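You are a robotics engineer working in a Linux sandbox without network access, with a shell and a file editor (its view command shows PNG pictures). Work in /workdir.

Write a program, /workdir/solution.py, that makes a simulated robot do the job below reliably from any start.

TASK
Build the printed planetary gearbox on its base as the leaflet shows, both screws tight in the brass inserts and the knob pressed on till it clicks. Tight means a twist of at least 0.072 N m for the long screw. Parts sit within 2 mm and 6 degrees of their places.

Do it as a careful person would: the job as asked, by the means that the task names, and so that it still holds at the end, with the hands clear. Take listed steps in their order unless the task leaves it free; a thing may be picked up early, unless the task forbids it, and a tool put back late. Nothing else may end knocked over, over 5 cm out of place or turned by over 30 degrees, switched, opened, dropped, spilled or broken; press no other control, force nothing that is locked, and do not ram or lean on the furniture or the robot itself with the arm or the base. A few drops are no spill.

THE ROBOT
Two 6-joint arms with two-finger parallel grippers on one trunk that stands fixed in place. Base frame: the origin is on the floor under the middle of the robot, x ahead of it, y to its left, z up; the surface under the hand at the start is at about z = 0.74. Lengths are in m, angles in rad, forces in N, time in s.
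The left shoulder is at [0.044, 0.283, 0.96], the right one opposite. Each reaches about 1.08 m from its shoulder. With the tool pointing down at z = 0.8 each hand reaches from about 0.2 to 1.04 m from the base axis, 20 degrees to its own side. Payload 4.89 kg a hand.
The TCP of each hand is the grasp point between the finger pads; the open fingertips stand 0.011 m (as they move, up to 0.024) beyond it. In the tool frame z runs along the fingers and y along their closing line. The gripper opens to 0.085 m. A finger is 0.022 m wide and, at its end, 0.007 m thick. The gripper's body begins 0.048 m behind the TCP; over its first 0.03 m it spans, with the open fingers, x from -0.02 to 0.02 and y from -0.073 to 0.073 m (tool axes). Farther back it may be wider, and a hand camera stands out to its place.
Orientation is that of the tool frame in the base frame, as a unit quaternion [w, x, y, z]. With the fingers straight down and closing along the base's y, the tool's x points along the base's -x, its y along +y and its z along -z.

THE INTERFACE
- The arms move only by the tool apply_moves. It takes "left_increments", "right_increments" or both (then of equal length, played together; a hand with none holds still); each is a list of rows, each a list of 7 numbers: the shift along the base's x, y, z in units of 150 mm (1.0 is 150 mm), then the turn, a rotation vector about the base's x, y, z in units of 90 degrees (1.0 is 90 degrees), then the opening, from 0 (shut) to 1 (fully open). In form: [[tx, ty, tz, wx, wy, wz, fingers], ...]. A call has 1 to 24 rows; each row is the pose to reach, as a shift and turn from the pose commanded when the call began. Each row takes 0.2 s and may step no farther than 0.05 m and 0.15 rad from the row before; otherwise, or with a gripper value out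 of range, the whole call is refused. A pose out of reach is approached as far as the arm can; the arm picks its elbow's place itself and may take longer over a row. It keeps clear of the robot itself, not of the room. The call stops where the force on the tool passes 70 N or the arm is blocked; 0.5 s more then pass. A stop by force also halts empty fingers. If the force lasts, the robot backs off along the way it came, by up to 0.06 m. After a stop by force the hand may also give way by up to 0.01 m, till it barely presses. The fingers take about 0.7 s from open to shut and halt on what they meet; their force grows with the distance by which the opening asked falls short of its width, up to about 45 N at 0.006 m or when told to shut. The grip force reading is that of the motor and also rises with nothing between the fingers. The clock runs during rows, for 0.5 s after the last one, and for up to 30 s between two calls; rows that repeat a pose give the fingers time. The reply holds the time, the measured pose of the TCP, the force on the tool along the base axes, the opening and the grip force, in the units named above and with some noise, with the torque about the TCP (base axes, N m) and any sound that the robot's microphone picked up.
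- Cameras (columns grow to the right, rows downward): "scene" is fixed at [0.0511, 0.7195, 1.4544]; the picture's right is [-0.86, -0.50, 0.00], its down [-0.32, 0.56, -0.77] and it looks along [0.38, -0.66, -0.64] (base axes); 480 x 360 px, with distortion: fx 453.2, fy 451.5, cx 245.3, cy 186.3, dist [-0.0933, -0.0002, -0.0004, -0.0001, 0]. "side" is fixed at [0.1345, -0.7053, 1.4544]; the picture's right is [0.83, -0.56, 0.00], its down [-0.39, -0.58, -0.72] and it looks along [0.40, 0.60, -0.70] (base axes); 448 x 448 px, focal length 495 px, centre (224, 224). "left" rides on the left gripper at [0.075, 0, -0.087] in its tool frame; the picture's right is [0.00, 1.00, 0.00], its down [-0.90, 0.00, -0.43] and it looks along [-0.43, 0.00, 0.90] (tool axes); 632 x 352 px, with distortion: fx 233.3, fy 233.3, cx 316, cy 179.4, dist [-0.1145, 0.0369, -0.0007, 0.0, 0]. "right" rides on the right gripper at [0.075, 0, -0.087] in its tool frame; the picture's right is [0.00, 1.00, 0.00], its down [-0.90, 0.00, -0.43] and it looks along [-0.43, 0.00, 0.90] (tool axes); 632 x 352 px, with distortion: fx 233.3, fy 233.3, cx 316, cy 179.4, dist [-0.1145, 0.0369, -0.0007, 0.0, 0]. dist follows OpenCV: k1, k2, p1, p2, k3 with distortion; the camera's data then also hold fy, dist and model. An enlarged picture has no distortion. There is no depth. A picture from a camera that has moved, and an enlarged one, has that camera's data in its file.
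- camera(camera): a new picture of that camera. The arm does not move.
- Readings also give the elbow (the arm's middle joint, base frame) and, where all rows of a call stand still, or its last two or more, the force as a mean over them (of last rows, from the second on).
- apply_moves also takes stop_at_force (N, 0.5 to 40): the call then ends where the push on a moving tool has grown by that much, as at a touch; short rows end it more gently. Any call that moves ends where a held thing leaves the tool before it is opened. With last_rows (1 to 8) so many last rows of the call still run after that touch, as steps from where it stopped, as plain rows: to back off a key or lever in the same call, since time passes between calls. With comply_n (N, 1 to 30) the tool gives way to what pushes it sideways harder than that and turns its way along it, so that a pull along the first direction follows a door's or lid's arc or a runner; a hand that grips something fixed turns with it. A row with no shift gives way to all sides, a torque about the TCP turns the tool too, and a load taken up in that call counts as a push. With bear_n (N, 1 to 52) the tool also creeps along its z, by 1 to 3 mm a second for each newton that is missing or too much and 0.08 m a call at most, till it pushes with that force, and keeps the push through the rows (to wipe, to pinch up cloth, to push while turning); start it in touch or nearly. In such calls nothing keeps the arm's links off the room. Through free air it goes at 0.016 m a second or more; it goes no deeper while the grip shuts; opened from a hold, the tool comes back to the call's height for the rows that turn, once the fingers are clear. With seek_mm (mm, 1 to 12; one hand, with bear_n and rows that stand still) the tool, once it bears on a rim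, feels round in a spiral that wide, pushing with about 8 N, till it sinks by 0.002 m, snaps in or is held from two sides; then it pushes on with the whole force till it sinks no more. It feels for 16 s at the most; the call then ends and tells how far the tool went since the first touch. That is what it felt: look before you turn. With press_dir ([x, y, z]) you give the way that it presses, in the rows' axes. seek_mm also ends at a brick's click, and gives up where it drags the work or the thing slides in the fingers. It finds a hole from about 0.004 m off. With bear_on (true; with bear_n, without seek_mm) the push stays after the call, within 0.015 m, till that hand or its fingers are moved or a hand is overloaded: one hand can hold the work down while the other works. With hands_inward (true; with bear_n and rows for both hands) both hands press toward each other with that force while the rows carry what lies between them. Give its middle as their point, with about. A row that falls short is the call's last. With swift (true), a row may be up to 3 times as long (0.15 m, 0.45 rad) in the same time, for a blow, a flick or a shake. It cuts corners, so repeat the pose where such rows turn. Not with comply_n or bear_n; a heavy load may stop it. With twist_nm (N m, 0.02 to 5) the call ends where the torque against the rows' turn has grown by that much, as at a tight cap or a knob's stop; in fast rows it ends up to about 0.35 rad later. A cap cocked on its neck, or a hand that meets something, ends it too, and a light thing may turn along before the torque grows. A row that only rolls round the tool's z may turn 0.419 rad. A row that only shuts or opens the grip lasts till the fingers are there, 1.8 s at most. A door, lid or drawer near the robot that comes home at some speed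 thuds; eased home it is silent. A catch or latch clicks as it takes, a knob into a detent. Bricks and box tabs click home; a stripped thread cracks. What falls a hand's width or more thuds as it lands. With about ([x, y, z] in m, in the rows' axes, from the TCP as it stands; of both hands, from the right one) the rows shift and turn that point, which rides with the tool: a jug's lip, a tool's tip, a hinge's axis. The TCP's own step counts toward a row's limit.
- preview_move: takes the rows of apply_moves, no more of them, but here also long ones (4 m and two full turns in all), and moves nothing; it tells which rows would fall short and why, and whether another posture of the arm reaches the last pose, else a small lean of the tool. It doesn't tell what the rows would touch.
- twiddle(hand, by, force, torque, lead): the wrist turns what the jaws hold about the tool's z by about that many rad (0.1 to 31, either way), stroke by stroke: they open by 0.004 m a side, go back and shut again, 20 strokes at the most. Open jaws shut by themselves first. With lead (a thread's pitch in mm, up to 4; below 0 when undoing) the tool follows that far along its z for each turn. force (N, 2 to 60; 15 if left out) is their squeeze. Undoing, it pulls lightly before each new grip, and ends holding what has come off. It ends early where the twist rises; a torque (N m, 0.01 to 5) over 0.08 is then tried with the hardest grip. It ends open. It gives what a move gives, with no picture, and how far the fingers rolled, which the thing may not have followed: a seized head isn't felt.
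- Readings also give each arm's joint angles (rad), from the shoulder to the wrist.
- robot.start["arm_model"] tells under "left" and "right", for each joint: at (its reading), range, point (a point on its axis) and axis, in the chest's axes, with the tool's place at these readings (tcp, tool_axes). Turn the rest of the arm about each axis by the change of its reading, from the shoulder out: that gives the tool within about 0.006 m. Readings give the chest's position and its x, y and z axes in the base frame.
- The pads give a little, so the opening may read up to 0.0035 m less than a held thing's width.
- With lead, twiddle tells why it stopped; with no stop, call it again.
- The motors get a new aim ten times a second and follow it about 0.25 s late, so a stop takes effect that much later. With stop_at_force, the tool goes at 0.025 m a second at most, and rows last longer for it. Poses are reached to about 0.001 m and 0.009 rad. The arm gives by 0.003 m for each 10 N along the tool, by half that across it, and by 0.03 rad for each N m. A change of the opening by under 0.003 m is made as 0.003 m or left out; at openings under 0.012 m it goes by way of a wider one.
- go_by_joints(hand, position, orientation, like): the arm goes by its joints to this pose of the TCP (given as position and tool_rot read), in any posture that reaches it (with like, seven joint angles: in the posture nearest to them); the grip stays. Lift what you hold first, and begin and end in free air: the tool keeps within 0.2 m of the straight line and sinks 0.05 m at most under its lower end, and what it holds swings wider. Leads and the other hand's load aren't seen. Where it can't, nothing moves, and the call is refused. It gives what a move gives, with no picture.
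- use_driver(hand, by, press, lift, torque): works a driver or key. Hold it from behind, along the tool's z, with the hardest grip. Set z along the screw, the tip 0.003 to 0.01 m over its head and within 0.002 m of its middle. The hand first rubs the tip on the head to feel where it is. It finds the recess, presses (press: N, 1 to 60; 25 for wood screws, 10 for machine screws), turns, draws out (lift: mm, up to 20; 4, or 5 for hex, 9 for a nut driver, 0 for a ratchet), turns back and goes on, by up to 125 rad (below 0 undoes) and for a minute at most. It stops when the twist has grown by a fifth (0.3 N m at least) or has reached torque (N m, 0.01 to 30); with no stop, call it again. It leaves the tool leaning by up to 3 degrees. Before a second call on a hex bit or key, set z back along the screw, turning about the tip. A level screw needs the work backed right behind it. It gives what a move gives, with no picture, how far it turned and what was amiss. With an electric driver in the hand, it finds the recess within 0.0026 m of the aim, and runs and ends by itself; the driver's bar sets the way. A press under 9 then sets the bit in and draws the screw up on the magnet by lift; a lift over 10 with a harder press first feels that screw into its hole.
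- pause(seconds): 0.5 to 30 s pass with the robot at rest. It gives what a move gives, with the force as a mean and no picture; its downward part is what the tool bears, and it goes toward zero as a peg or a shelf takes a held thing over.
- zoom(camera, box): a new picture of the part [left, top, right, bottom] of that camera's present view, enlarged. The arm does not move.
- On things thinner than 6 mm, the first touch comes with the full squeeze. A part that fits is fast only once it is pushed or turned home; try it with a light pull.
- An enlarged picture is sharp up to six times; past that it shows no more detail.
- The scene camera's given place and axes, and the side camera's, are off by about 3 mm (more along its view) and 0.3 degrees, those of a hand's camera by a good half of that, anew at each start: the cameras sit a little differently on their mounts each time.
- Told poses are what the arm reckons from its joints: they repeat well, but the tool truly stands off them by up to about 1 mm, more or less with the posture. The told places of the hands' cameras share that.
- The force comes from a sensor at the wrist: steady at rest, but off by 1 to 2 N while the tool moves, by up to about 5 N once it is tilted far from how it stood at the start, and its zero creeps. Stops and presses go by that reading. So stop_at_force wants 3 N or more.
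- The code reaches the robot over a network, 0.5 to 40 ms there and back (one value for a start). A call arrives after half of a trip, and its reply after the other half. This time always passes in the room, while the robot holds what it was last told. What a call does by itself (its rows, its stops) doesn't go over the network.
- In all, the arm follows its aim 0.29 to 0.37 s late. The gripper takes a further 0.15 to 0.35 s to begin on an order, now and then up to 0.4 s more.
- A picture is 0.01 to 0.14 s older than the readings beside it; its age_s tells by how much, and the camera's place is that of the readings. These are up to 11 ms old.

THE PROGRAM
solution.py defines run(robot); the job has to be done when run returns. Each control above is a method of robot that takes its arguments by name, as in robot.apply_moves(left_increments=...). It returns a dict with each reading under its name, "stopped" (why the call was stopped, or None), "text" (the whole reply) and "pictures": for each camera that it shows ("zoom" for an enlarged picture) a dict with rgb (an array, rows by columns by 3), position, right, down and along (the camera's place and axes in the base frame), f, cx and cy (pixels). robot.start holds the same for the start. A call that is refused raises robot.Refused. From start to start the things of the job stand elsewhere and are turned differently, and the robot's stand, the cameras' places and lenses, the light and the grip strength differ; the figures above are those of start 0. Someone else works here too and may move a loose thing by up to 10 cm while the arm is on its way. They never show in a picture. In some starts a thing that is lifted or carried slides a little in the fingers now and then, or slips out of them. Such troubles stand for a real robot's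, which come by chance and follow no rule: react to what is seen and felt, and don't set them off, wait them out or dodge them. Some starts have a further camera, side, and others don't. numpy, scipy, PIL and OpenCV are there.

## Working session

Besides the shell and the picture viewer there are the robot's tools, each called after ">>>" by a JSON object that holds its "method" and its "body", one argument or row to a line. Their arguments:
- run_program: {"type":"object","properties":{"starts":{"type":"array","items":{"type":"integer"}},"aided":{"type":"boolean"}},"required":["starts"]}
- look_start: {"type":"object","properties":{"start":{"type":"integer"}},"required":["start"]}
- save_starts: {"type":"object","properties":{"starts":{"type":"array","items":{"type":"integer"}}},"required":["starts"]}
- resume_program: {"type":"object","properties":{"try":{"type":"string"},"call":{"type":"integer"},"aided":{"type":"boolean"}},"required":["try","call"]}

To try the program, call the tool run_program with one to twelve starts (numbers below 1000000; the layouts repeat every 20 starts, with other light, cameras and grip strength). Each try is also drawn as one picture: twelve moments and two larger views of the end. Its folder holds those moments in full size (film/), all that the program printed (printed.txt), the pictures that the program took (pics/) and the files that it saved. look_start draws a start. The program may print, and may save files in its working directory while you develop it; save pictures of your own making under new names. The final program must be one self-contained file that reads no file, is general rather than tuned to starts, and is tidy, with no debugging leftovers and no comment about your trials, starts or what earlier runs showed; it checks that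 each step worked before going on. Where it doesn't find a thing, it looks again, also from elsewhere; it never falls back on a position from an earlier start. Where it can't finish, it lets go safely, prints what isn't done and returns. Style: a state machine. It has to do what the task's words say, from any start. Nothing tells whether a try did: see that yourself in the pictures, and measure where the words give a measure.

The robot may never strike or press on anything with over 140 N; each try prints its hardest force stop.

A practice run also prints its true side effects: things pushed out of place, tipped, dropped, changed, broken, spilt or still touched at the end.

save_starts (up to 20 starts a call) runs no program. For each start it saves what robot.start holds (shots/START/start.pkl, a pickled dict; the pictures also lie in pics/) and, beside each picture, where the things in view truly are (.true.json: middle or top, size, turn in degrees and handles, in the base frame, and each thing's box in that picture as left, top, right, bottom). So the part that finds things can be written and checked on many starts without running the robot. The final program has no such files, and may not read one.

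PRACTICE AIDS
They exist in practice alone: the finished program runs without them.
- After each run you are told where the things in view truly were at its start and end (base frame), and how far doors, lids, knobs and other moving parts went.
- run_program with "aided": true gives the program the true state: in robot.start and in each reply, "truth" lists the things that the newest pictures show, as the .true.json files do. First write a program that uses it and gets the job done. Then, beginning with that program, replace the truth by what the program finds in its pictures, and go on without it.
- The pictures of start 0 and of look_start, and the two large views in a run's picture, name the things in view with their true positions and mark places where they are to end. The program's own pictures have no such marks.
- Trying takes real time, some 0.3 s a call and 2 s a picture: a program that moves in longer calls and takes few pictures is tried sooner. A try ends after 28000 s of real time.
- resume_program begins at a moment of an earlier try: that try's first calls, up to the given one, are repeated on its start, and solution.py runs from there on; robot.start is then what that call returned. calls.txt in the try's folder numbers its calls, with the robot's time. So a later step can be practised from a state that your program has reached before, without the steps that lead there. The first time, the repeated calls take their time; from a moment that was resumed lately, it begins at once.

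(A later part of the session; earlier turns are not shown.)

```bash
cd /workdir; cat src/h_steps.py src/j_build.py | tail -n +331
```

```text
        over = shift(z=step.entry + 0.045) @ self.goal @ inverse(hand.grasp)
        self.hover(hand, over @ shift(-min(kind.width / 2 + 11 * MM, 0.04)), shift(z=0.03) @ over)
        hand.measure_grasp()
        drift = 0, 0
        if kind is DRIVER:
            self.measure_block()
        else:
            view = self.measure_stack(hand)
            if kind is PLANET:
                self.measure_carrier(view)
            elif kind in (RING, COVER):
                drift = self.dowel_drift(view)
        self.goal = min(self.turns_at(step), key=lambda goal: np.linalg.norm(goal - self.goal))
        self.entrance = shift(*drift, step.entry + 3 * MM) @ self.goal
        return "insert"

    def turned(self, tool, angle):
        """A tool pose, turned about the axis of the part that is held."""
        pivot = pose((tool @ self.hand.grasp)[:3, 3])
        return pivot @ spin(angle) @ inverse(pivot) @ tool

    def insert(self):
        """Lowers the part. Where it is stopped, it is eased in or lifted a little and tried close by."""
        hand, step = self.hand, self.step
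        above = self.entrance @ inverse(hand.grasp)
        hand.go(shift(z=max((hand.aim - above)[2, 3], 0)) @ above, step=0.02)
        if not hand.go(above, step=5 * MM, stop_at_force=5):
            raise Trouble("it met something on the way down")
        hand.settle(above, hand.grasp[:3, 3], 0.35 * MM)
        depth = self.early - (5 * MM if self.early == 0 or step.press else 2 * MM)
        home = aim = shift(*(hand.aim - above)[:2, 3], depth) @ self.goal @ inverse(hand.grasp)
        for attempt in range(PECKS):
            hand.go(aim, step=1.5 * MM, stop_at_force=5)
            enough = min(self.early + (1.3 + attempt) * MM, step.slack)
            if (hand.held - self.goal)[2, 3] < (step.slack + 0.15 * MM * attempt if step.press else enough):
                return "release"
            if step.press and attempt % 2 == 0:
                hand.bear(10, 4)
                hand.go(hand.tool)
            elif step.twist and attempt % 2 == 0:
                leaning = shift(z=(hand.tool - aim)[2, 3] - 1 * MM) @ aim
                hand.play([self.turned(leaning, step.twist * np.sin(t)) for t in np.linspace(0, 2 * np.pi, 24)])
            else:
                hand.rise(3 * MM)
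                angle, radius = 2.4 * attempt + self.troubles, (0.7 + 0.08 * attempt) * (1 + self.troubles / 5) * MM
                aim = shift(radius * np.cos(angle), radius * np.sin(angle)) @ self.turned(home, np.sin(2 * attempt) / 70)
                hand.go(shift(z=(hand.aim - aim)[2, 3]) @ aim)
        raise Trouble("it does not go in")

    def let_go(self, place):
        hand = self.hand
        hand.load.place, hand.load = place, None
        hand.set_fingers(free_width(self.part.kind))
        hand.rise(0.03, 8 * MM)

    def release(self):
        self.let_go(self.goal)
        return "press" if self.step.press else "check"

    def press(self):
        """Pushes the part home with the fingertips."""
        hand, part = self.hand, self.part
        hand.opening = 12.5 * MM
        down = pointing_down(part.top + UP * tip_length(hand.opening), hand.heading(hand.aim))
        hand.go(shift(z=0.03) @ down, shift(z=9 * MM) @ down, step=8 * MM)
        hand.go(shift(z=-5 * MM) @ down, step=1.5 * MM, stop_at_force=5)
        hand.bear(self.step.press)
        if part.kind is KNOB and "click" not in hand.heard:
            hand.bear(50)
        hand.go(shift(z=0.03) @ down, step=0.01)
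        return "check"

    def check(self):
        """Makes sure that the part is home, from other sides too if the first look leaves a doubt."""
        hand, part, kind = self.hand, self.part, self.part.kind
        margin, blinds = 0.65 * kind.width + 0.015, self.blinds()
        play = 5 if kind is DRIVER else 1   # the driver may lean in its block
        doubt = doubts(0.3 * play ** 2, 3, 0.02, 0.3 if kind.period else 0)
        hand.rise(0.03)
        views = [hand.look(part.top, margin, blinds)]
        for yaw in (0.8, -0.8, None):
            place, share, _ = locate(kind, views, part.place, doubt, 2 * MM * play)
            if share > 0.6 * kind.sure and abs((place - part.place)[2, 3]) < 1.6 * MM * play and tilt_of(place) < 0.07:
                break
            if yaw is None:
                part.lost = True
                raise Trouble("it does not sit in its place")
            views.append(self.look_at(part.top, yaw, margin, 0.0, blinds))
            doubt[:2] = 1 * MM * play
        if kind in (*CARRIERS, DRIVER):
            part.place = upright(place @ pose(kind.middle)) @ pose(-kind.middle)
        if kind is DRIVER:
            return "check_screws"
        if kind is SCREW:
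            self.slack_screws.append(part)
        self.loose.remove(part)
        self.built.append(part)
        return "advance"

    def advance(self):
        self.index, self.troubles, self.failed = self.index + 1, 0, []
        self.left.heard = self.right.heard = ""
        return "choose"

    def lower_to(self, place, early=0.0):
        """Stands the held part at a pose and lets it go, unless something is in the way."""
        hand = self.hand
        tool = shift(z=early) @ place @ inverse(hand.grasp)
        self.hover(hand, shift(z=0.02) @ tool)
        hand.go(shift(z=-2 * MM) @ tool, step=3 * MM, stop_at_force=4)
        if (hand.tool - tool)[2, 3] > 0.015:
            raise Trouble("there is something in the way")
        self.let_go(place)

    def set_down(self):
        """Puts the part on a free spot to be gripped anew: a rod lying, any other as upright as the hand can."""
        hand, part = self.hand, self.part
        frame = hand.grasp @ spin(np.arctan2(-hand.grasp[1, 0], hand.grasp[1, 1]))
        leaning = np.arctan2(-frame[2, 0], -frame[2, 2])
        tilts = np.arange(0, abs(leaning) + 0.01, 0.15) if part.kind.stands else [np.pi / 2]
        goals = [spin(yaw) @ lean(np.copysign(tilt, leaning)) @ inverse(frame) @ hand.grasp
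                 for tilt in tilts for yaw in np.arange(12) * np.pi / 6]
        goals = [shift(z=TABLE - carry(goal, part.kind.hull)[:, 2].min()) @ goal for goal in goals]
        options = [self.best_goal([shift(*spot[:2]) @ goal for goal in goals], 5 * MM, lambda goal: 9 * tilt_of(goal))
                   for spot in self.relief().free_spots((0.42, 0.05 * hand.side), 4)]
        _, goal, early = min(enumerate(options), key=lambda option: option[0] + option[1][0])[1]
        if goal is None:
            raise Trouble("there is no place to put it down")
        self.lower_to(goal, early)
        part.lost, self.troubles = tilt_of(goal) > 0.2, self.troubles + 1
        return "choose" if self.troubles < PATIENCE else "give_up"

    # ------------------------------------------------------------ tightening

    def withdraw_driver(self):
        hand = self.right
        self.hover(hand, shift(z=0.1) @ self.part.place @ inverse(hand.grasp))

    def steady(self):
        """Stands the left hand's shut fingers on the base plate, so that the driver cannot spin the gearbox."""
        hand, relief, options = self.left, self.relief(), []
        toward = unit((hand.shoulder - self.base.top) * (1, 1, 0) + (0, 0.3, 0))
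        spots = carry(self.base.place, [(x * MM, y * MM, 0.01) for x in (-49, 49) for y in (-24, 0, 24)])
        for spot, heading, angle in itertools.product(spots, np.arange(24) * np.pi / 12, (0.5, 0.6, 0.75)):
            tool = pose(spot) @ spin(heading) @ lean(-angle) @ DOWN @ shift(-0.011, 0, -tip_length(0))
            away, handy = -spin(heading)[:3, 0] @ (spot - self.base.top), -spin(heading)[:3, 0] @ toward
            if away > 0.02 and handy > 0.2 and hand.reaches(drawn_back(tool, 0.06)) and relief.allows(hand, tool):
                cost = relief.cramp(hand, shift(z=2 * MM) @ tool, 0) + self.distrust(hand, tool)
                options.append((cost - 40 * away - 4 * handy + 3 * abs(angle - 0.6), tool))
        if not options:
            raise Trouble("the left hand cannot hold the base")
        tool, hand.opening = min(options, key=lambda option: option[0])[1], FULL_WIDTH
        stance = inverse(self.base.place) @ tool
        self.withdraw_driver()
        self.steadying = True
        self.failed.append((hand, tool))
        self.hover(hand, drawn_back(tool, 0.06))
        self.measure_stack(hand)
        tool, hand.opening = self.base.place @ stance, 0
        if hand.go(drawn_back(tool, 0.01), shift(z=0.01) @ tool, step=0.01, stop_at_force=6):
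            hand.go(shift(z=-5 * MM) @ tool, step=2 * MM, stop_at_force=5)
        if np.linalg.norm((hand.tool - tool)[:3, 3]) > 4 * MM:
            raise Trouble("the left hand did not get to the base plate")
        self.failed.pop()
        hand.bear(22, bear_on=True)
        return "drive"

    def stop_steadying(self):
        if self.steadying:
            hand = self.left
            if self.right.load:
                self.withdraw_driver()
            hand.go(shift(z=0.01) @ hand.tool, drawn_back(hand.tool, 0.06), step=0.01)
            self.park(hand)
            self.steadying = False

    def drive(self):
        """Tightens a screw. The driver's camera side is turned away from the hand that steadies."""
        hand, screw = self.right, self.slack_screws[0]
        bearing = spin(yaw_of(pointing_down((0, 0, 0), np.pi / 2) @ hand.grasp)) @ pose(-BIT)
        self.hover(hand, pose(screw.top + UP * 0.03) @ bearing @ inverse(hand.grasp))
        hand.measure_grasp()
        self.measure_stack(hand)
        found = locate(SCREW, [hand.look_past(screw.top, 0.025)], screw.place, doubts(1, 0.3), 2 * MM, SCREW_HEAD)
        head = carry(found.place, UP * SCREW.height) if found.share > SCREW.sure else screw.top
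        above = pose(head + UP * 5 * MM) @ bearing @ inverse(hand.grasp)
        if not hand.go(shift(z=0.02) @ above, above, step=5 * MM, stop_at_force=6):
            raise Trouble("the bit met something")
        hand.settle(above, carry(hand.grasp, BIT), 0.4 * MM)
        reply = self.robot.use_driver(hand=hand.name, by=60, press=14, lift=4, torque=0.3)
        hand.read(reply)
        hand.aim = hand.tool
        hand.rise(0.03, 0.01)
        if "twist has grown" not in str(reply["stopped"]):
            raise Trouble("the driver did not run the screw tight")
        self.slack_screws.remove(screw)
        if not self.slack_screws:
            self.stop_steadying()
        return "carry"

    def check_screws(self):
        """Makes sure, in slanting views from two sides, that both heads have come down on the cover."""
        screws, blinds = [thing for thing in self.built if thing.kind is SCREW], [self.last(COVER).blind]
        self.hand.opening, views = FULL_WIDTH, []
        for yaw in (0.8, -0.8):
            self.look_at(self.last(SUN).top, yaw, 0.04, -0.01)
            self.measure_stack(self.hand)
            views.append([self.hand.look(screw.top, 0.02, blinds) for screw in screws])
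        for screw, sights in zip(screws, zip(*views)):
            raised, sunk = (fit(SCREW_HEAD, sights, shift(z=-depth) @ screw.place, doubts(0.5, 0.7))
                            for depth in (0, THREAD))
            if raised.beats(sunk) and screw not in self.slack_screws:
                self.slack_screws.append(screw)
        if self.slack_screws:
            raise Trouble("a screw is not down")
        return "advance"

    # ------------------------------------------------------------ when things go wrong, and the end

    def back_off(self):
        """Gets the hands out of touch with the work."""
        hand, step = self.hand, self.step
        self.left.rest()
        self.right.rest()
        if hand.load:
            hand.rise(max(TABLE + step.seat + step.entry + 5 * MM - hand.held[2, 3], 0), 4 * MM)
        else:
            hand.set_fingers(max(hand.opening, grip_width(step.kind)))
            hand.go(hand.aim @ shift(z=-0.04), step=0.01)
        self.stop_steadying()

    def recover(self):
        if self.first_survey is None:
            return "survey"
        self.back_off()
        if self.base.lost:
            self.find_stack()
        if self.hand.load:
            return "set_down" if self.troubles % 3 == 0 and self.part.kind.stands else "carry"
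        return "choose"

    def give_up(self):
        """Puts what is held back where it came from, or else on a free spot."""
        if self.troubles > PATIENCE + 3:
            return "report"
        if self.first_survey is not None:
            self.back_off()
        if self.hand.load and self.troubles > PATIENCE:
            return "set_down"
        if self.hand.load:
            self.lower_to(self.part.place)
        return "finish"

    def finish(self):
        self.park(self.hand)
        return "report"

    def report(self):
        left = [step.name for step in STEPS[self.index:]]
        print("Not done: " + "; ".join(left) if left else "The gearbox is built.")


def run(robot):
    Builder(robot).run()
```

```bash
cd /workdir; cat src/f_hand.py src/g_room.py src/c_kinds.py
```

```text
# ---------------------------------------------------------------- the hands

DOWN = pose(rotation=np.diag([-1.0, 1.0, -1.0]))
CAMERA_SEAT = pose((0.075, 0, -0.087)) @ lean(-0.445) @ spin(np.pi / 2)
FULL_WIDTH = 0.085
UPPER_ARM, FOREARM = 0.425, 0.392
GIVE = 0.3 * MM   # for each newton along the tool


class Trouble(Exception):
    """Something did not go as planned."""


def tip_length(width):
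    """How far the fingertips stand beyond the TCP at this opening."""
    return np.sqrt(0.0575 ** 2 - (width / 2 - 0.0055) ** 2) - 0.033


def pointing_down(position, yaw=0.0):
    return pose(position) @ spin(yaw) @ DOWN


def finger_shape(width):
    """The fingers as they block the camera's sight, in the tool's frame."""
    half, tip = width / 2 / MM, tip_length(width) / MM
    shape = Shape()
    for side in (-1, 1):
        shape.box(11.5, 4.2, tip - 38, tip + 0.5, (0, side * (half + 3.5)))
        shape.box(9, 4, tip - 38, tip - 5, (0, side * (half + 10)))
        shape.box(18, 16, tip - 70, tip - 37, (0, side * (half + 14)))
    return shape


def hand_points(width):
    """Points on the hand's surface in the tool's frame, each with the relative margin it needs."""
    half, tip = width / 2, tip_length(width)
    rows = [(x, half + y, tip, 1) for x in np.linspace(-0.011, 0.011, 6) for y in (0, 0.0035, 0.007)]
    rows += [(x, half + 0.013, tip - 0.006, 1) for x in np.linspace(-0.008, 0.008, 5)]
    rows += [(x, half + y, tip - 0.02, 1) for x in (-0.011, 0, 0.011) for y in (0, 0.007, 0.014)]
    rows += [(x, half + y, tip - 0.04, 1.5) for x in (-0.016, 0, 0.016) for y in (0, 0.012, 0.025)]
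    rows += [(x, y, -0.048, 2) for x in (-0.02, 0, 0.02) for y in (0.01, 0.035)]
    rows += [(x, 0.07, -0.07 + 0.45 * width, 2) for x in (-0.013, 0.013)]
    rows += [(x, y, -0.074, 2) for x in (-0.062, -0.04, 0.065, 0.085) for y in (0.005, 0.023)]
    rows += [(0.102, y, -0.088, 2) for y in (0.005, 0.023)]
    rows += [(0.04 * np.cos(a), 0.04 * np.sin(a), z, 2) for a in (0.3, 1.1, 2.0, 2.8) for z in (-0.095, -0.19)]
    rows = np.array(rows)
    return np.vstack([rows, rows * (1, -1, 1, 1)])


class Hand:
    """One arm with its gripper and its camera."""

    def __init__(self, robot, name):
        self.robot, self.name = robot, name
        self.side = 1 if name == "left" else -1
        self.load = None         # the thing that is held
        self.grasp = None        # its pose in the tool's frame, as last measured
        self.first_grasp = None  # the same when it was gripped or had last moved in the fingers
        self.heard = ""
        self.bias = np.zeros(3)  # from the position that is read to the one that goes with the pictures
        self.read(robot.start)
        self.aim, self.opening = self.tool, FULL_WIDTH
        self.shoulder = np.add(robot.start["chest position"], robot.start["arm_model"][name]["point"][0])
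        self.lens = robot.start["pictures"][name]
        self.mount = np.zeros(7)

    @property
    def held(self):
        return self.tool @ self.grasp

    def read(self, reply):
        w, x, y, z = reply[self.name + "_tool_rot"]
        self.tool = pose(reply[self.name + "_position"] + self.bias, Rotation.from_quat([x, y, z, w]).as_matrix())
        self.width = reply[self.name + "_width"]
        self.force = np.array(reply.get(self.name + "_mean force", reply[self.name + "_force"]))
        self.heard += str(reply.get("heard") or "")
        if self.load and self.width < self.opening + 1.5 * MM:
            self.load.place = shift(z=TABLE - self.held[2, 3]) @ self.held
            self.load.lost = self.load.has_fallen = True
            self.load, self.aim = None, self.tool
            raise Trouble("it slipped out of the fingers")

    def rest(self):
        """Waits a moment and goes on from where the tool then stands."""
        self.read(self.robot.pause(seconds=0.5))
        self.aim = self.tool

    def take(self, thing):
        """Notes that the fingers have closed on a thing, which centres it between them."""
        self.load, grasp = thing, inverse(self.tool) @ thing.place
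        self.grasp = self.first_grasp = shift(y=-carry(grasp, thing.kind.middle)[1]) @ grasp

    def heading(self, tool):
        """The tool's yaw, counted so that it runs through the wrist's range without a jump."""
        middle = -0.5 * self.side
        return middle + wrap(yaw_of(tool @ DOWN) - middle)

    def strain(self, tool):
        """The cost of rolling the wrist away from its easiest heading."""
        return 0.5 * abs(self.heading(tool) + 0.3 * self.side)

    def joints(self, tool):
        """For a tool pose: the direction across the arm's plane, the first wrist joint, and its place in the plane."""
        centre = carry(tool, -0.242 * UP)
        x, y, _ = centre - self.shoulder
        pan = np.arctan2(y, x) + self.side * np.arcsin(min(0.134 / np.hypot(x, y), 1))
        across = np.array([-np.sin(pan), np.cos(pan), 0])
        wrist = centre - 0.1 * unit(np.cross(tool[:3, 2], across))
        return across, wrist, (wrist - self.shoulder) @ np.cross(across, UP), wrist[2] - self.shoulder[2]

    def reaches(self, tool):
        """Whether the arm gets to a pose, clear of the trunk and of the other arm in its parking place."""
        across, _, out, up = self.joints(tool)
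        roll = np.arccos(np.clip(-tool[:3, 0] @ unit(np.cross(tool[:3, 2], across)), -1, 1))
        x, y, _ = carry(tool, [(0, 0, 0), (0, 0, -0.242)]).T
        return (0.155 < np.hypot(out, up) < 0.805 and out > 0.06 and abs(tool[:3, 2] @ across) < 0.85 and roll < 2.7
                and x.min() > 0.19 and (-self.side * y < 0.21 + np.maximum(x - 0.3, 0)).all())

    def arm_points(self, tool):
        """Points under the wrist's housings and the forearm for a tool pose, with their relative margins."""
        across, wrist, out, up = self.joints(tool)
        ahead, distance = np.cross(across, UP), np.hypot(out, up)
        cosine = (UPPER_ARM ** 2 + distance ** 2 - FOREARM ** 2) / (2 * UPPER_ARM * distance)
        slope = np.arctan2(up, out) + np.arccos(np.clip(cosine, -1, 1))
        elbow = self.shoulder + UPPER_ARM * (np.cos(slope) * ahead + np.sin(slope) * UP)
        end, centre = wrist + self.side * 0.13 * across, carry(tool, -0.242 * UP)
        points = [end + 0.085 * unit(grid(1, 0.5) - 0.6 * UP)]
        for start, stop, aside, radius in ((end, (end + elbow) / 2, across, 0.07), (wrist, centre, across, 0.05),
                                           (wrist, end + self.side * 0.04 * across, ahead, 0.055)):
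            axis = np.linspace(start, stop, 2 + int(np.linalg.norm(stop - start) / 0.035))
            points += [axis + radius * (np.sin(angle) * aside - np.cos(angle) * UP) for angle in np.linspace(-1, 1, 5)]
        return np.pad(np.vstack(points), ((0, 0), (0, 1)), constant_values=2)

    def body_points(self, tool, width):
        """Points on the hand and under the arm for a tool pose, with their relative margins."""
        rows = hand_points(width)
        return np.vstack([np.column_stack([carry(tool, rows[:, :3]), rows[:, 3]]), self.arm_points(tool)])

    def line(self, start, goal, step=0.04):
        """Poses from one tool pose to another, at most a step apart."""
        yaws = np.array([self.heading(start), self.heading(goal)])
        leans = np.array([swing(-start[:3, 2]), swing(-goal[:3, 2])])
        places = np.array([start[:3, 3], goal[:3, 3]])
        angle = abs(yaws[1] - yaws[0]) + np.linalg.norm(leans[1] - leans[0])
        count = max(1, int(np.ceil(max(np.linalg.norm(places[1] - places[0]) / step, angle / 0.135))))
        return [pose(mix @ places, turn(mix @ leans)) @ spin(mix @ yaws) @ DOWN
                for mix in np.linspace((1, 0), (0, 1), count + 1)[1:]]

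    def play(self, poses, **options):
        """Moves the tool through the poses. Returns whether it got through without being stopped."""
        while poses:
            batch = poses[:24]
            rows = [[*((p[:3, 3] - self.aim[:3, 3]) / 0.15), *(turn_vector(p @ inverse(self.aim)) / (np.pi / 2)),
                     self.opening / FULL_WIDTH] for p in batch]
            reply = self.robot.apply_moves(**{self.name + "_increments": np.array(rows).tolist()}, **options)
            self.read(reply)
            if not reply["stopped"]:
                self.aim, poses = batch[-1], poses[24:]
                continue
            nearest = int(np.argmin([np.linalg.norm(p - self.tool) for p in batch]))
            if "held thing" in reply["stopped"]:
                # Fingers that only stood on something have left it; a true loss shows in their width.
                poses = poses[nearest:]
                self.rest()
            else:
                self.aim = shift(z=(self.tool - batch[nearest])[2, 3]) @ batch[nearest]
                return False
        return True

    def go(self, *goals, step=0.04, **options):
        """Moves along straight lines through the goals and comes to rest. Returns whether it got there."""
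        poses = [self.aim]
        for goal in goals:
            poses += self.line(poses[-1], goal, step)
        arrived = self.play(poses[1:] + poses[-1:] * 2, **options)
        error = self.tool - self.aim
        force = np.linalg.norm(self.force)
        if np.linalg.norm(error[:3, 3]) > 1.5 * (MM + GIVE * force) or np.linalg.norm(error[:3, :3]) > 0.025 + force / 100:
            self.aim = self.tool
        return arrived and np.linalg.norm(error[:3, 3]) < 12 * MM

    def rise(self, height, step=0.02):
        return self.go(shift(z=height) @ self.aim, step=step)

    def bear(self, force, rows=8, **options):
        """Lets the tool creep down until it pushes with the force."""
        self.play([self.aim] * rows, bear_n=force, press_dir=[0, 0, -1], **options)
        self.aim = shift(z=-GIVE * max(self.force[2], 0)) @ self.tool

    def set_fingers(self, width):
        self.opening = min(width, FULL_WIDTH)
        self.play([self.aim] * 3)

    def settle(self, goal, point, tolerance, tries=6):
        """Nudges the tool until a point of its frame stands, seen from above, where the goal has it."""
        wanted = carry(goal, point)
        for attempt in range(tries):
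            error = wanted - carry(self.tool, point)
            if np.hypot(*error[:2]) < tolerance * (1 + attempt / 6) or error[2] < -1.8 * MM:
                return
            aim = pose(0.7 * error) @ self.aim
            self.play([shift(z=2 * MM) @ aim, aim, aim, aim])

    def look(self, points, margin, blinds=()):
        """An enlarged picture of one or more points, with a margin around them."""
        lens, size = self.lens, np.array(self.lens["rgb"].shape[1::-1])
        local = carry(inverse(self.tool @ CAMERA_SEAT), np.atleast_2d(points))
        low, high = ((local[:, :2] - margin) / local[:, 2:]).min(0), ((local[:, :2] + margin) / local[:, 2:]).max(0)
        half = size / np.clip((size / (high - low)).min() / lens["f"], 1.3, 6) / 2
        ray = (low + high) / 2
        focal = lens["f"] * (1 + np.dot(lens.get("dist", (0, 0))[:2], (ray @ ray, (ray @ ray) ** 2)))
        middle = np.clip(ray * focal + (lens["cx"], lens["cy"]), half, size - half)
        box = [*(middle - half).tolist(), *(middle + half).tolist()]
        picture = self.robot.zoom(camera=self.name, box=box)["pictures"]["zoom"]
        drift = (camera_pose(picture) @ inverse(CAMERA_SEAT) - self.tool)[:3, 3]
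        self.bias, self.tool, self.aim = self.bias + drift, pose(drift) @ self.tool, pose(drift) @ self.aim
        return View(picture, self.mount, [(finger_shape(self.width), self.tool), *blinds])

    def look_past(self, points, margin):
        """An enlarged picture of something beyond the thing that is held."""
        return self.look(points, margin, [(self.load.kind.shape, self.held)] if self.load else [])

    def measure_grasp(self):
        """Measures how the held thing sits in the fingers; it may have slid or turned in them."""
        kind, hull = self.load.kind, self.load.kind.hull
        ends = [hull[hull[:, 2] > 0.2], hull[hull[:, 2] < 0.125]] if kind is DRIVER else [hull]
        views = [self.look(carry(self.held, points), 9 * MM) for points in ends]
        found, has_moved = fit_held(kind, views, self.tool, self.first_grasp)
        if found.share < 0.75 * kind.sure:
            raise Trouble("it is not clear how it sits in the fingers")
        self.grasp = inverse(self.tool) @ found.place
        if has_moved:
            self.first_grasp = self.grasp


# ---------------------------------------------------------------- keeping clear

class Thing:
    def __init__(self, kind, place, lost=False):
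        self.kind, self.place = kind, place
        self.lost = lost   # whether it has to be looked for
        self.has_fallen = False

    @property
    def middle(self):
        return carry(self.place, self.kind.middle)

    @property
    def centre(self):
        return carry(self.place, UP * self.kind.height / 2)

    @property
    def top(self):
        return carry(self.place, UP * self.kind.height)

    @property
    def hull(self):
        return carry(self.place, self.kind.hull)

    @property
    def blind(self):
        return self.kind.shape, self.place


def height_map(things):
    """How high the things stand over each cell of the table; 0 where there is none."""
    heights = np.zeros(MAP_POINTS.shape[:2], np.float32)
    for thing in things:
        for hull in thing.kind.shape.hulls():
            points = carry(thing.place, hull)
            cells = np.round((points[:, :2] - AREA[0]) / MAP_CELL).astype(np.int32)
            low = np.maximum(cells.min(0), 0)
            patch = heights[low[0]:max(cells[:, 0].max() + 1, 0), low[1]:max(cells[:, 1].max() + 1, 0)]
            if patch.size:
                solid = np.zeros(patch.shape, np.float32)
                cv2.fillConvexPoly(solid, cv2.convexHull((cells - low)[:, ::-1].copy()), points[:, 2].max())
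                np.maximum(patch, solid, out=patch)
    return heights


class Room:
    """Where a survey shows the bare table, and cautious heights for whatever it shows beside the known things."""

    def __init__(self, survey, things):
        known = cv2.dilate(height_map(things), np.ones((13, 13))) > 0
        inside = depth_map(survey.covered & ~known)
        self.bare = survey.bare
        self.guessed = np.where(inside > 2 * MM, TABLE + np.minimum(3 * inside, 0.26), 0).astype(np.float32)


class Relief:
    """The heights over the table at one moment."""

    RADII = np.repeat([0, 1, 2, 3, 4.5, 6, 8, 10], 10) * MM
    STENCIL = RADII[:, None] * np.array([(np.cos(a), np.sin(a)) for a in np.arange(80) * 0.64])

    def __init__(self, room, things):
        self.bare, self.known = room.bare, height_map(things)
        self.heights = np.maximum(self.known, room.guessed)

    def gap(self, rows, heights):
        """How far (to 12 mm) the points could shift sideways without touching; below 0 if they touch."""
        margin = rows[:, 3:]
        ground = np.maximum(heights[map_cells(rows[:, None, :2] + self.STENCIL * margin[..., None])], TABLE)
        hits = ground > rows[:, 2:3] - (margin - 1) * 6 * MM
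        if hits[:, 0].any():
            return -hits[:, 0].sum() * MM
        return self.RADII[hits.any(0)].min() if hits.any() else 12 * MM

    def allows(self, hand, tool):
        """Whether the arm gets to a pose without touching the table or a known thing. It would not feel that."""
        return hand.reaches(tool) and self.gap(hand.arm_points(tool), self.known) > 5 * MM

    def cramp(self, hand, tool, width):
        """The cost of the little room that a hand has at a pose."""
        gap = self.gap(hand.body_points(tool, width), self.heights)
        return 12 * MM / gap if gap > 0 else 25 - gap / MM

    def is_clear(self, hand, tool):
        """Whether the hand, with what it holds, is well clear of everything at a pose."""
        rows = hand.body_points(tool, max(hand.width, hand.opening))
        if hand.load:
            held = carry(tool @ hand.grasp, hand.load.kind.hull)
            rows = np.vstack([rows, np.pad(held, ((0, 0), (0, 1)), constant_values=3)])
        return self.gap(rows, self.heights) >= 8 * MM

    def clear_above(self, hand, tool):
        """The pose, raised until the hand is well clear there."""
        while tool[2, 3] < 1.15 and not self.is_clear(hand, tool):
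            tool = shift(z=0.01) @ tool
        return tool

    def free_spots(self, near, count):
        """Points on the bare table, far from everything on it and close to the given one."""
        room = depth_map(self.bare & (self.heights < TABLE))
        merit = np.minimum(room, 0.07) - 0.1 * np.linalg.norm(MAP_POINTS[..., :2] - near, axis=-1)
        for _ in range(count):
            row, column = np.unravel_index(merit.argmax(), merit.shape)
            cv2.circle(merit, (int(column), int(row)), int(0.07 / MAP_CELL), -1, -1)
            yield MAP_POINTS[row, column]

    def lay(self, kind, centres, headings):
        """How rods come to rest on the known things: rows of centre, heading and tilt."""
        along, pitches = np.linspace(-0.5, 0.5, 53) * kind.height, np.linspace(-0.6, 0.6, 121)[:, None]
        ways = np.column_stack([np.cos(headings), np.sin(headings), 0 * headings])
        ground = np.maximum(self.known[map_cells(centres[:, None] + along[:, None] * ways[:, None])], TABLE)
        axis = ground + np.where(along > kind.height / 2 - 4 * MM, kind.width / 2, 2.5 * MM)
        is_under = np.abs(along) < kind.height / 2 * np.cos(pitches) + 0.5 * MM
        heights = ((axis[:, None] - along * np.tan(pitches)) * is_under).max(2)
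        return np.column_stack([centres[:, :2], heights.min(1), headings, np.pi / 2 - pitches[heights.argmin(1), 0]])

    def grounds(self, point, reach):
        """The heights (mm over the table) on which a thing near a point is likeliest to lie."""
        around = np.maximum(self.known[map_cells(point + grid(reach, 4 * MM))], TABLE)
        levels, counts = np.unique(np.round((around - TABLE) / MM), return_counts=True)
        return [level for level in levels[np.argsort(-counts)[:2]] if level < 110] or [0]


# ---------------------------------------------------------------- the things of the kit

PINS = [(15 * np.cos(a), 15 * np.sin(a)) for a in np.arange(3) * 2 * np.pi / 3]
INSERTS = [(-22.5, 22.5), (22.5, -22.5)]
DOWEL_HOLES = [(22.5, 22.5), (-22.5, -22.5)]
CORNERS = INSERTS + DOWEL_HOLES
RACK_SLOTS = [-52.5, -17.5, 17.5, 52.5]
PLANET_PEGS = [(x, y) for x in (-20, 22, 64) for y in (-28, 28)]
BEARING_PEGS = [(-62, -28), (-62, 28)]


class Kind:
    """A sort of thing. Its frame has the origin at its lower end and z up, as it is built in. Sizes in mm.

    mark: height and rings (colour, inner and outer radius, weight) by which it is spotted
    period: the turn after which it looks the same, 0 if it is round
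    width, middle: size and height of the section that is gripped; tips: where the fingertips reach to
    rests: tilt (degrees) and height of the ground under it, for the ways in which it is laid out
    falls: tilts at which it may lie after a fall
    sure: the share of its edges that must agree with a picture
    teeth: the height of a gear's upper face
    """

    def __init__(self, name, shape, mark=None, period=0.0, width=0.0, middle=0.0, tips=0.0,
                 rests=((0, 0),), falls=(), either_way=False, sure=0.5, teeth=0.0):
        self.name, self.shape, self.mark, self.period = name, shape, mark, period
        self.width, self.middle, self.tips = width * MM, UP * middle * MM, tips * MM
        self.rests, self.falls, self.either_way, self.sure, self.teeth = rests, falls, either_way, sure, teeth
        self.hull = np.vstack(shape.hulls())
        self.height = self.hull[:, 2].max()
        self.size = np.ptp(self.hull, axis=0).max()
        self.stands = self.height < 0.05


def carrier(stem, low):
    shape = Shape().cylinder(stem, 0, low).cylinder(20, low + 0.65, low + 7.35, ANY)
    shape.rim(20, low + 7.35).rim(20, low + 0.65).cylinder(2.45, low + 8, low + 17.7, ANY, PINS)
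    return shape.rim(1.55, low + 19, ANY, PINS).rim(2.45, low + 17.7, ANY, PINS)


def square(high):
    shape = Shape().box(29.05, 29.05, 0, high).outline(29.05, 29.05, high).outline(29.05, 29.05, 0)
    return shape.rim(2.72, high, DARKER, CORNERS).rim(2.72, 0, DARKER, CORNERS)


BASE = Kind("base", Shape().box(60, 45, 0, 10).box(29, 29, 10, 30)
            .rim(3.2, 10, DARKER, [(x, y) for x in (-50, 50) for y in (-35, 35)])
            .outline(29.05, 29.05, 30).rim(11.12, 30, DARKER).rim(4.5, 30, YELLOWER, INSERTS)
            .rim(2.26, 30, DARKER, INSERTS).rim(2.6, 30, DARKER, DOWEL_HOLES),
            (30, [("grey", 13, 26, 0.6), ("table", 30, 42, -1), ("light", 13, 20, 0.6), ("light", 0, 9, -0.6)]),
            np.pi, sure=0.3)
BEARING = Kind("bearing", Shape().cylinder(11, 0, 7, ANY).rim(3.97, 7).rim(5.97, 7, LIGHTER).rim(9.38, 7, DARKER)
               .rim(11, 7).rim(11, 0).rim(3.97, 0).rim(5.97, 0, LIGHTER).rim(9.38, 0, DARKER),
               (20, [("dim", 6.5, 9, 1), ("dim", 12, 16, -1), ("dim", 3.5, 5.5, -0.3)]),
               width=22, middle=5, tips=2.5, rests=[(0, 13), (0, 0), (0, 6)], falls=(18, 35, 65, 90),
               either_way=True)
OUTPUT_CARRIER = Kind("output carrier", carrier(3.95, 16), (22, [("red", 0, 14, 1)]), 2 * np.pi / 3,
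                      width=40, middle=20, tips=15.5, rests=[(0, 0), (45, 0)], falls=(25, 90, 120, 180), sure=0.4)
MIDDLE_CARRIER = Kind("middle carrier", carrier(8.6, 13), (20, [("teal", 0, 14, 1)]), 2 * np.pi / 3,
                      width=40, middle=17, tips=14.5, rests=[(0, 0), (49, 0)], falls=(25, 90, 120, 180), sure=0.4)
PLANET = Kind("planet", Shape().cylinder(6, 0, 12).cylinder(8.5, 2, 10, YELLOWER).rim(2.59, 12, DARKER)
              .rim(6.03, 12, LIGHTER).rim(2.59, 0, DARKER).rim(6.03, 0, LIGHTER),
              (13, [("yellow", 3, 7, 1), ("yellow", 12, 16, -1)]),
              width=17, middle=7, tips=3, rests=[(0, 0), (0, 6)], falls=(15, 30, 50, 70, 90),
              either_way=True, teeth=12)
RING = Kind("ring", square(24).rim(23.9, 24, DARKER).rim(23.9, 0, DARKER),
            (24, [("orange", 25, 29, 1), ("orange", 38, 44, -1)]), np.pi / 2,
            width=58, middle=15, tips=8, falls=(12, 30, 90), either_way=True)
SUN = Kind("sun gear", Shape().cylinder(8.6, 0, 10).cylinder(3.95, 13, 40.7, ANY).rim(2.8, 42)
           .rim(3.95, 40.7).rim(5.9, 11.6),
           (11, [("pale", 3, 8, 1.1), ("pale", 13, 18, -0.75), ("table", 13, 18, 0.75), ("all", 13, 18, -0.75)]),
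           width=8, middle=30, tips=20, falls=(25, 70, 85, 98), sure=0.35, teeth=12)
COVER = Kind("cover", square(8).rim(11.16, 8, DARKER).rim(4.4, 4).rim(4.4, 0),
             (18, [("grey", 12, 26, 1), ("table", 38, 44, 0.3), ("all", 38, 44, -0.3)]), np.pi / 2,
             width=58, middle=4, tips=0.8, rests=[(0, 10), (0, 0)], falls=(12, 28, 180))
KNOB = Kind("knob", Shape().cylinder(9, 0, 11).cylinder(17, 11.1, 21.05, DARKER).rim(17, 21.05, DARKER)
            .rim(17, 11.1, DARKER),
            (20, [("black", 0, 14, 1), ("black", 21, 26, -1)]),
            width=34, middle=16, tips=10.5, falls=(25, 54, 90, 180), sure=0.35)
DOWEL = Kind("dowel", Shape().cylinder(2.5, 1.5, 76.5, ANY).cylinder(1.4, 0, 78).rim(2.5, 1.5).rim(2.5, 76.5)
             .rim(1.4, 0).rim(1.4, 78),
             width=5, middle=65, tips=52, rests=[(0, 6), (0, 10)], either_way=True, sure=0.4)
SCREW_HEAD = (Shape().cylinder(4.5, 61, 64, ANY).cylinder(3.6, 64, 65).rim(4.5, 61).rim(4.5, 64)
              .rim(3.6, 65).rim(2.75, 65))
SCREW = Kind("screw", SCREW_HEAD.plus(Shape().cylinder(2.6, 0, 61, ANY).rim(2.5, 0), 0 * UP),
             width=9, middle=62.5, tips=58, rests=[(0, 6), (0, 29)], sure=0.35)
DRIVER = Kind("driver", Shape().box(21, 21, 123, 222).box(16, 16, 222, 226).cylinder(12, 98, 123)
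              .cylinder(3.45, 30, 98, ANY).cylinder(3.05, 13.6, 30, ANY).cylinder(1.5, 9, 13.6).rim(3.05, 13.6)
              .outline(5.1, 1.15, 226, LIGHTER).outline(1.15, 5.1, 226, LIGHTER)
              .panel(21.1, 12.9, 130.6, 195.9, DARKER).panel(-21.1, 12.9, 130.6, 195.9, DARKER),
              (135, [("blue", 0, 20, 1)]), np.pi, width=42, middle=200, tips=180, sure=0.4)
BLOCK = Kind("block", Shape().box(52.5, 35, 0, 70).outline(52.5, 35, 70).outline(52.5, 35, 0, REDDER)
             .rim(5, 70, DARKER), period=np.pi, sure=0.3)
RACK = Kind("rack", Shape().box(67.5, 12, 0, 36).outline(67.5, 12.1, 36, LIGHTER)
            .box(27, 22, 0, 22, (-40.4, -50)).outline(27, 22, 22, LIGHTER, (-40.4, -50))
            .rim(4, 22, DARKER, [(-40.4, -50)]).box(50, 23, 0, 12, (38, -50))
            .rim(9.05, 12, DARKER, [(12.5, -50), (62.5, -50)]).box(79, 45, 0, 6, (9, -30)),
            (22, [("light", 0, 3, -0.6), ("light", 6, 10, 0.6), ("wood", 7, 18, 0.6), ("all", 7, 18, -0.6)],
             (-40.4, -50)), 2 * np.pi)
BOARD = Kind("board", Shape().box(85, 50, 0, 6).outline(85, 50, 6, REDDER)
             .cylinder(2.5, 6, 14, at=PLANET_PEGS).cylinder(8, 6, 13, at=BEARING_PEGS)
             .cylinder(3.5, 13, 18, at=BEARING_PEGS), period=2 * np.pi, sure=0.3)
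```

```bash
cd /workdir; cat tools/ed.py; cat tools/snap.sh; cat tools/ends.py; cat tools/tr.sh; cat tools/p.py; cat dev/wrap.py; ls runs | tail -12
```

```text
def sub(path,old,new,count=1):
    path='/workdir/src/'+path if '/' not in path else path
    s=open(path).read(); assert s.count(old)>=1,(path,old); assert count!=1 or s.count(old)==1,('many',path,old); open(path,'w').write(s.replace(old,new))
def between(path,a,b,new):
    """replace from the start of a up to (not including) b; b None = end"""
    path='/workdir/src/'+path if '/' not in path else path
    s=open(path).read(); assert s.count(a)==1,(path,a,s.count(a)); i=s.index(a); j=s.index(b,i+1) if b else len(s); open(path,'w').write(s[:i]+new+s[j:])
#!/bin/bash
# snap.sh NAME [main-args]: freeze src and point solution.py (dev wrapper) at it
rm -rf /workdir/dev/snap/$1; mkdir -p /workdir/dev/snap/$1; cp /workdir/src/*.py /workdir/dev/snap/$1/
cat /workdir/src/*.py > /workdir/dev/snap/$1.txt
cat > /workdir/solution.py <<EOT
import sys, os; sys.path.insert(0,'/workdir/dev'); os.environ['SRC']='/workdir/dev/snap/$1'
import wrap
def run(robot): ${2:-wrap.main(robot)}
EOT
"""the last pictures of the gearbox in each run: screws (side views) and knob"""
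import sys; sys.path.insert(0,'/workdir/dev')
from m5 import *
ims=[];lab=[]
for r in sys.argv[1:]:
    fs=sorted(glob.glob(f'/workdir/runs/{r}/pics/*zoom.png'))
    L=open(f'/workdir/runs/{r}/log.txt').read()
    import re
    c=[int(x) for x in re.findall(r'== check_screws .*? call (\d+)',L)]
    zs=[int(l.split()[0]) for l in open(f'/workdir/runs/{r}/calls.txt') if 'zoom' in l]
    a=[z for z in zs if c and z>c[-1]]
    for z in a[1:2]+a[5:6]+zs[-1:]: ims.append(cv2.imread(picof(r,z))[:,140:492]); lab.append('%s %d'%(r[9:],z))
mont(ims,'/workdir/v/a.jpg',6,0.8,lab)
#!/bin/bash
# troubles only
for r in "$@"; do echo "--- $r"; awk '/^==/ {last=$0} /^[a-zA-Z]/ && !/^\/|^END/ {print substr(last,1,70) " >> " $0}' /workdir/runs/$r/log.txt | sed 's/the screws tightened and the driver back in its block/DRV/g; s/\[[^]]*\] //; s/ real.* >>/ >>/' | cut -c1-150; done
import sys; sys.path.insert(0,'/workdir/dev')
from m5 import *
run=sys.argv[1]; calls=list(map(int,sys.argv[2:]))
mont([picof(run,c) for c in calls],'/workdir/v/a.jpg',2,1,calls)
"""dev wrapper: logs calls and fits, saves overlays and the state at every transition"""
import sys, os, time, pickle, traceback, io, copyreg
sys.path.insert(0,'/workdir/dev')
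import dv; from dv import G, np, cv2, show, overlay, mont
class Proxy:
    def __init__(s,robot,n=0): s._r=robot; s.n=n; s.start=robot.start; s.Refused=robot.Refused; s.t=0
    def __getattr__(s,name):
        f=getattr(s._r,name)
        def call(**k):
            r=f(**k); s.n+=1; s.t=r.get('t',s.t)
            extra=[l for l in r['text'].split('\n') if l and not l.startswith(('t:','left','right','chest'))]
            extra=[l for l in extra if 'by as much as was asked' not in l]
            if name!='zoom' and extra: print('      #%d %s: %s'%(s.n,name,' | '.join(extra)[:400]))
            return r
        return call
KINDS={v.name:v for v in vars(G).values() if isinstance(v,G.Kind)}
class Pick(pickle.Pickler):
    def persistent_id(s,o):
        if isinstance(o,Proxy): return 'robot'
        if isinstance(o,G.Kind): return 'kind:'+o.name
        if isinstance(o,G.Room):
            if not hasattr(o,'_file'):
                o._file='room%d.pkl'%s.n; pickle.dump({k:v for k,v in vars(o).items()},open(o._file,'wb'))
            return 'room:'+o._file
        if isinstance(o,G.Survey):
            if not hasattr(o,'_file'):
                o._file='survey%d.pkl'%s.n
                for v in o.views: v.softened={}
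                pickle.dump(o.views,open(o._file,'wb'))
            return 'surv:'+o._file
def unpick(path,robot):
    class U(pickle.Unpickler):
        def persistent_load(s,p):
            if p=='robot': return robot
            if p.startswith('kind:'): return KINDS[p[5:]]
            if p.startswith('surv:'): return G.Survey(pickle.load(open(os.path.join(os.path.dirname(path),p[5:]),'rb')))
            r=G.Room.__new__(G.Room); r.__dict__.update(pickle.load(open(os.path.join(os.path.dirname(path),p[5:]),'rb'))); del r._file; return r
    return U(open(path,'rb')).load()
def instrument(R,verbose=1):
    shots=[]; depth=[0]
    def logged(name,fn,get):
        def f(*a,**k):
            depth[0]+=1
            try: out=fn(*a,**k)
            finally: depth[0]-=1
            if depth[0]==0:
                shape,views,place=get(a,k); caller=sys._getframe(1).f_code.co_name
                d=(out[0][:3,3]-place[:3,3])*1e3
                print('    %-14s #%d %s share %.2f  moved %5.2f %5.2f %5.2f'%(caller,R.n,show(out[0]),out[1],*d))
                for v in views[-2:]:
                    im=overlay(v,shape,out[0],crop=250); cv2.putText(im,'%d %s %.2f'%(R.n,caller[:13],out[1]),(2,12),0,0.42,(0,255,255),1,cv2.LINE_AA); shots.append(im)
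            return out
        return f
    def quiet(fn):
        def f(*a,**k):
            depth[0]+=1
            try: return fn(*a,**k)
            finally: depth[0]-=1
        return f
    G.fit=logged('fit',G.fit,lambda a,k:(a[0],a[1],a[2]))
    G.locate=logged('locate',G.locate,lambda a,k:(k.get('shape') or (a[5] if len(a)>5 else a[0].shape),a[1],a[2]))
    G.rummage=logged('rummage',G.rummage,lambda a,k:(a[0].shape,a[1],G.pose(a[2])))
    fh=G.fit_held
    def held(kind,views,tool,grasp):
        depth[0]+=1
        try: out=fh(kind,views,tool,grasp)
        finally: depth[0]-=1
        d=(G.carry(G.inverse(tool)@out[0].place,kind.middle)-G.carry(grasp,kind.middle))*1e3
        print('    %-14s #%d %s share %.2f  in tool %5.2f %5.2f %5.2f %s'%('grasp',R.n,show(out[0].place),out[0].share,*d,'MOVED' if out[1] else ''))
        for v in views:
            im=overlay(v,kind.shape,out[0].place,crop=250); cv2.putText(im,'%d grasp %.2f'%(R.n,out[0].share),(2,12),0,0.42,(0,255,255),1,cv2.LINE_AA); shots.append(im)
        return out
    G.fit_held=held
    G.calibrate=quiet(G.calibrate); G.Survey.measure=quiet(G.Survey.measure)
    play=G.Hand.play
    def logplay(s,poses,**o):
        ok=False
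        try:
            ok=play(s,poses,**o); return ok
        finally:
            f=sys._getframe(1); names=[]
            while f and len(names)<2 and f.f_code.co_filename.endswith('_all.py'): names.append(f.f_code.co_name); f=f.f_back
            if verbose>1 or (verbose and (o or not ok or 'travel' not in names)) :
                e=(s.tool[:3,3]-poses[-1][:3,3])*1e3
                print('      %-20s #%d %s %s err %5.1f %5.1f %5.1f F %5.1f %5.1f %5.1f w %.1f %s'%('<'.join(names),R.n,s.name[0],show(s.tool@G.DOWN),*e,*s.force,s.width*1e3,'' if ok else 'STOP'))
    G.Hand.play=logplay
    return shots
def main(robot,resume=None,stop=None,verbose=1,hook=None,limit=5400):
    out=sys.stdout; sys.stdout=open('log.txt','w',buffering=1); err=''
    print(os.getcwd()); R=Proxy(robot); shots=instrument(R,verbose); t0=time.time(); c0=time.process_time()
    if resume:
        state,B,R.n=unpick(resume,R)
    else: state,B='survey',G.Builder(R)
    if hook: state=hook(B,state) or state
    for name,fn in list(vars(G.Builder).items()):
        if name in STATES:
            def mk(name,fn):
                def f(self):
                    if (stop and stop(self,name)) or time.time()-t0>limit or os.path.exists('/workdir/STOP') or os.path.exists('STOP'): raise KeyboardInterrupt
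                    with open('state%04d.pkl'%R.n,'wb') as fh:
                        p=Pick(fh); p.n=R.n; p.dump((name,self,R.n))
                    print('== %s [%s] call %d t=%.0f real %.0f cpu %.0f'%(name,G.STEPS[min(self.index,len(G.STEPS)-1)].name,R.n,R.t,time.time()-t0,time.process_time()-c0))
                    out=fn(self)
                    if name=='survey':
                        for t in self.things(): print('   ',t.kind.name,show(t.place))
                        for h in (self.right,self.left): print('    mount',h.name,h.mount*1e3)
                    if name=='choose' and out=='pick': print('    plan',self.hand.name,show(self.approach@G.DOWN),'part',show(self.part.place))
                    return out
                return f
            setattr(G.Builder,name,mk(name,fn))
    try: B.run(state)
    except KeyboardInterrupt: print('stopped as asked')
    except Exception as e: traceback.print_exc(file=sys.stdout); err=repr(e)[:150]
    for k in range(0,len(shots),30): mont(shots[k:k+30],'fits%d.jpg'%(k//30),6)
    import resource
    msg='END index %d calls %d real %.0f cpu %.0f mem %d %s'%(B.index,R.n,time.time()-t0,time.process_time()-c0,resource.getrusage(resource.RUSAGE_SELF).ru_maxrss//1024,err)
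    print(msg); sys.stdout=out; print(msg)
STATES=set('survey search choose pick carry insert release press check set_down steady drive check_screws recover give_up finish report'.split())
028_start84
028_start85
028_start86
028_start87
029_start100
029_start101
029_start102
029_start103
029_start104
029_start105
029_start106
029_start107
```

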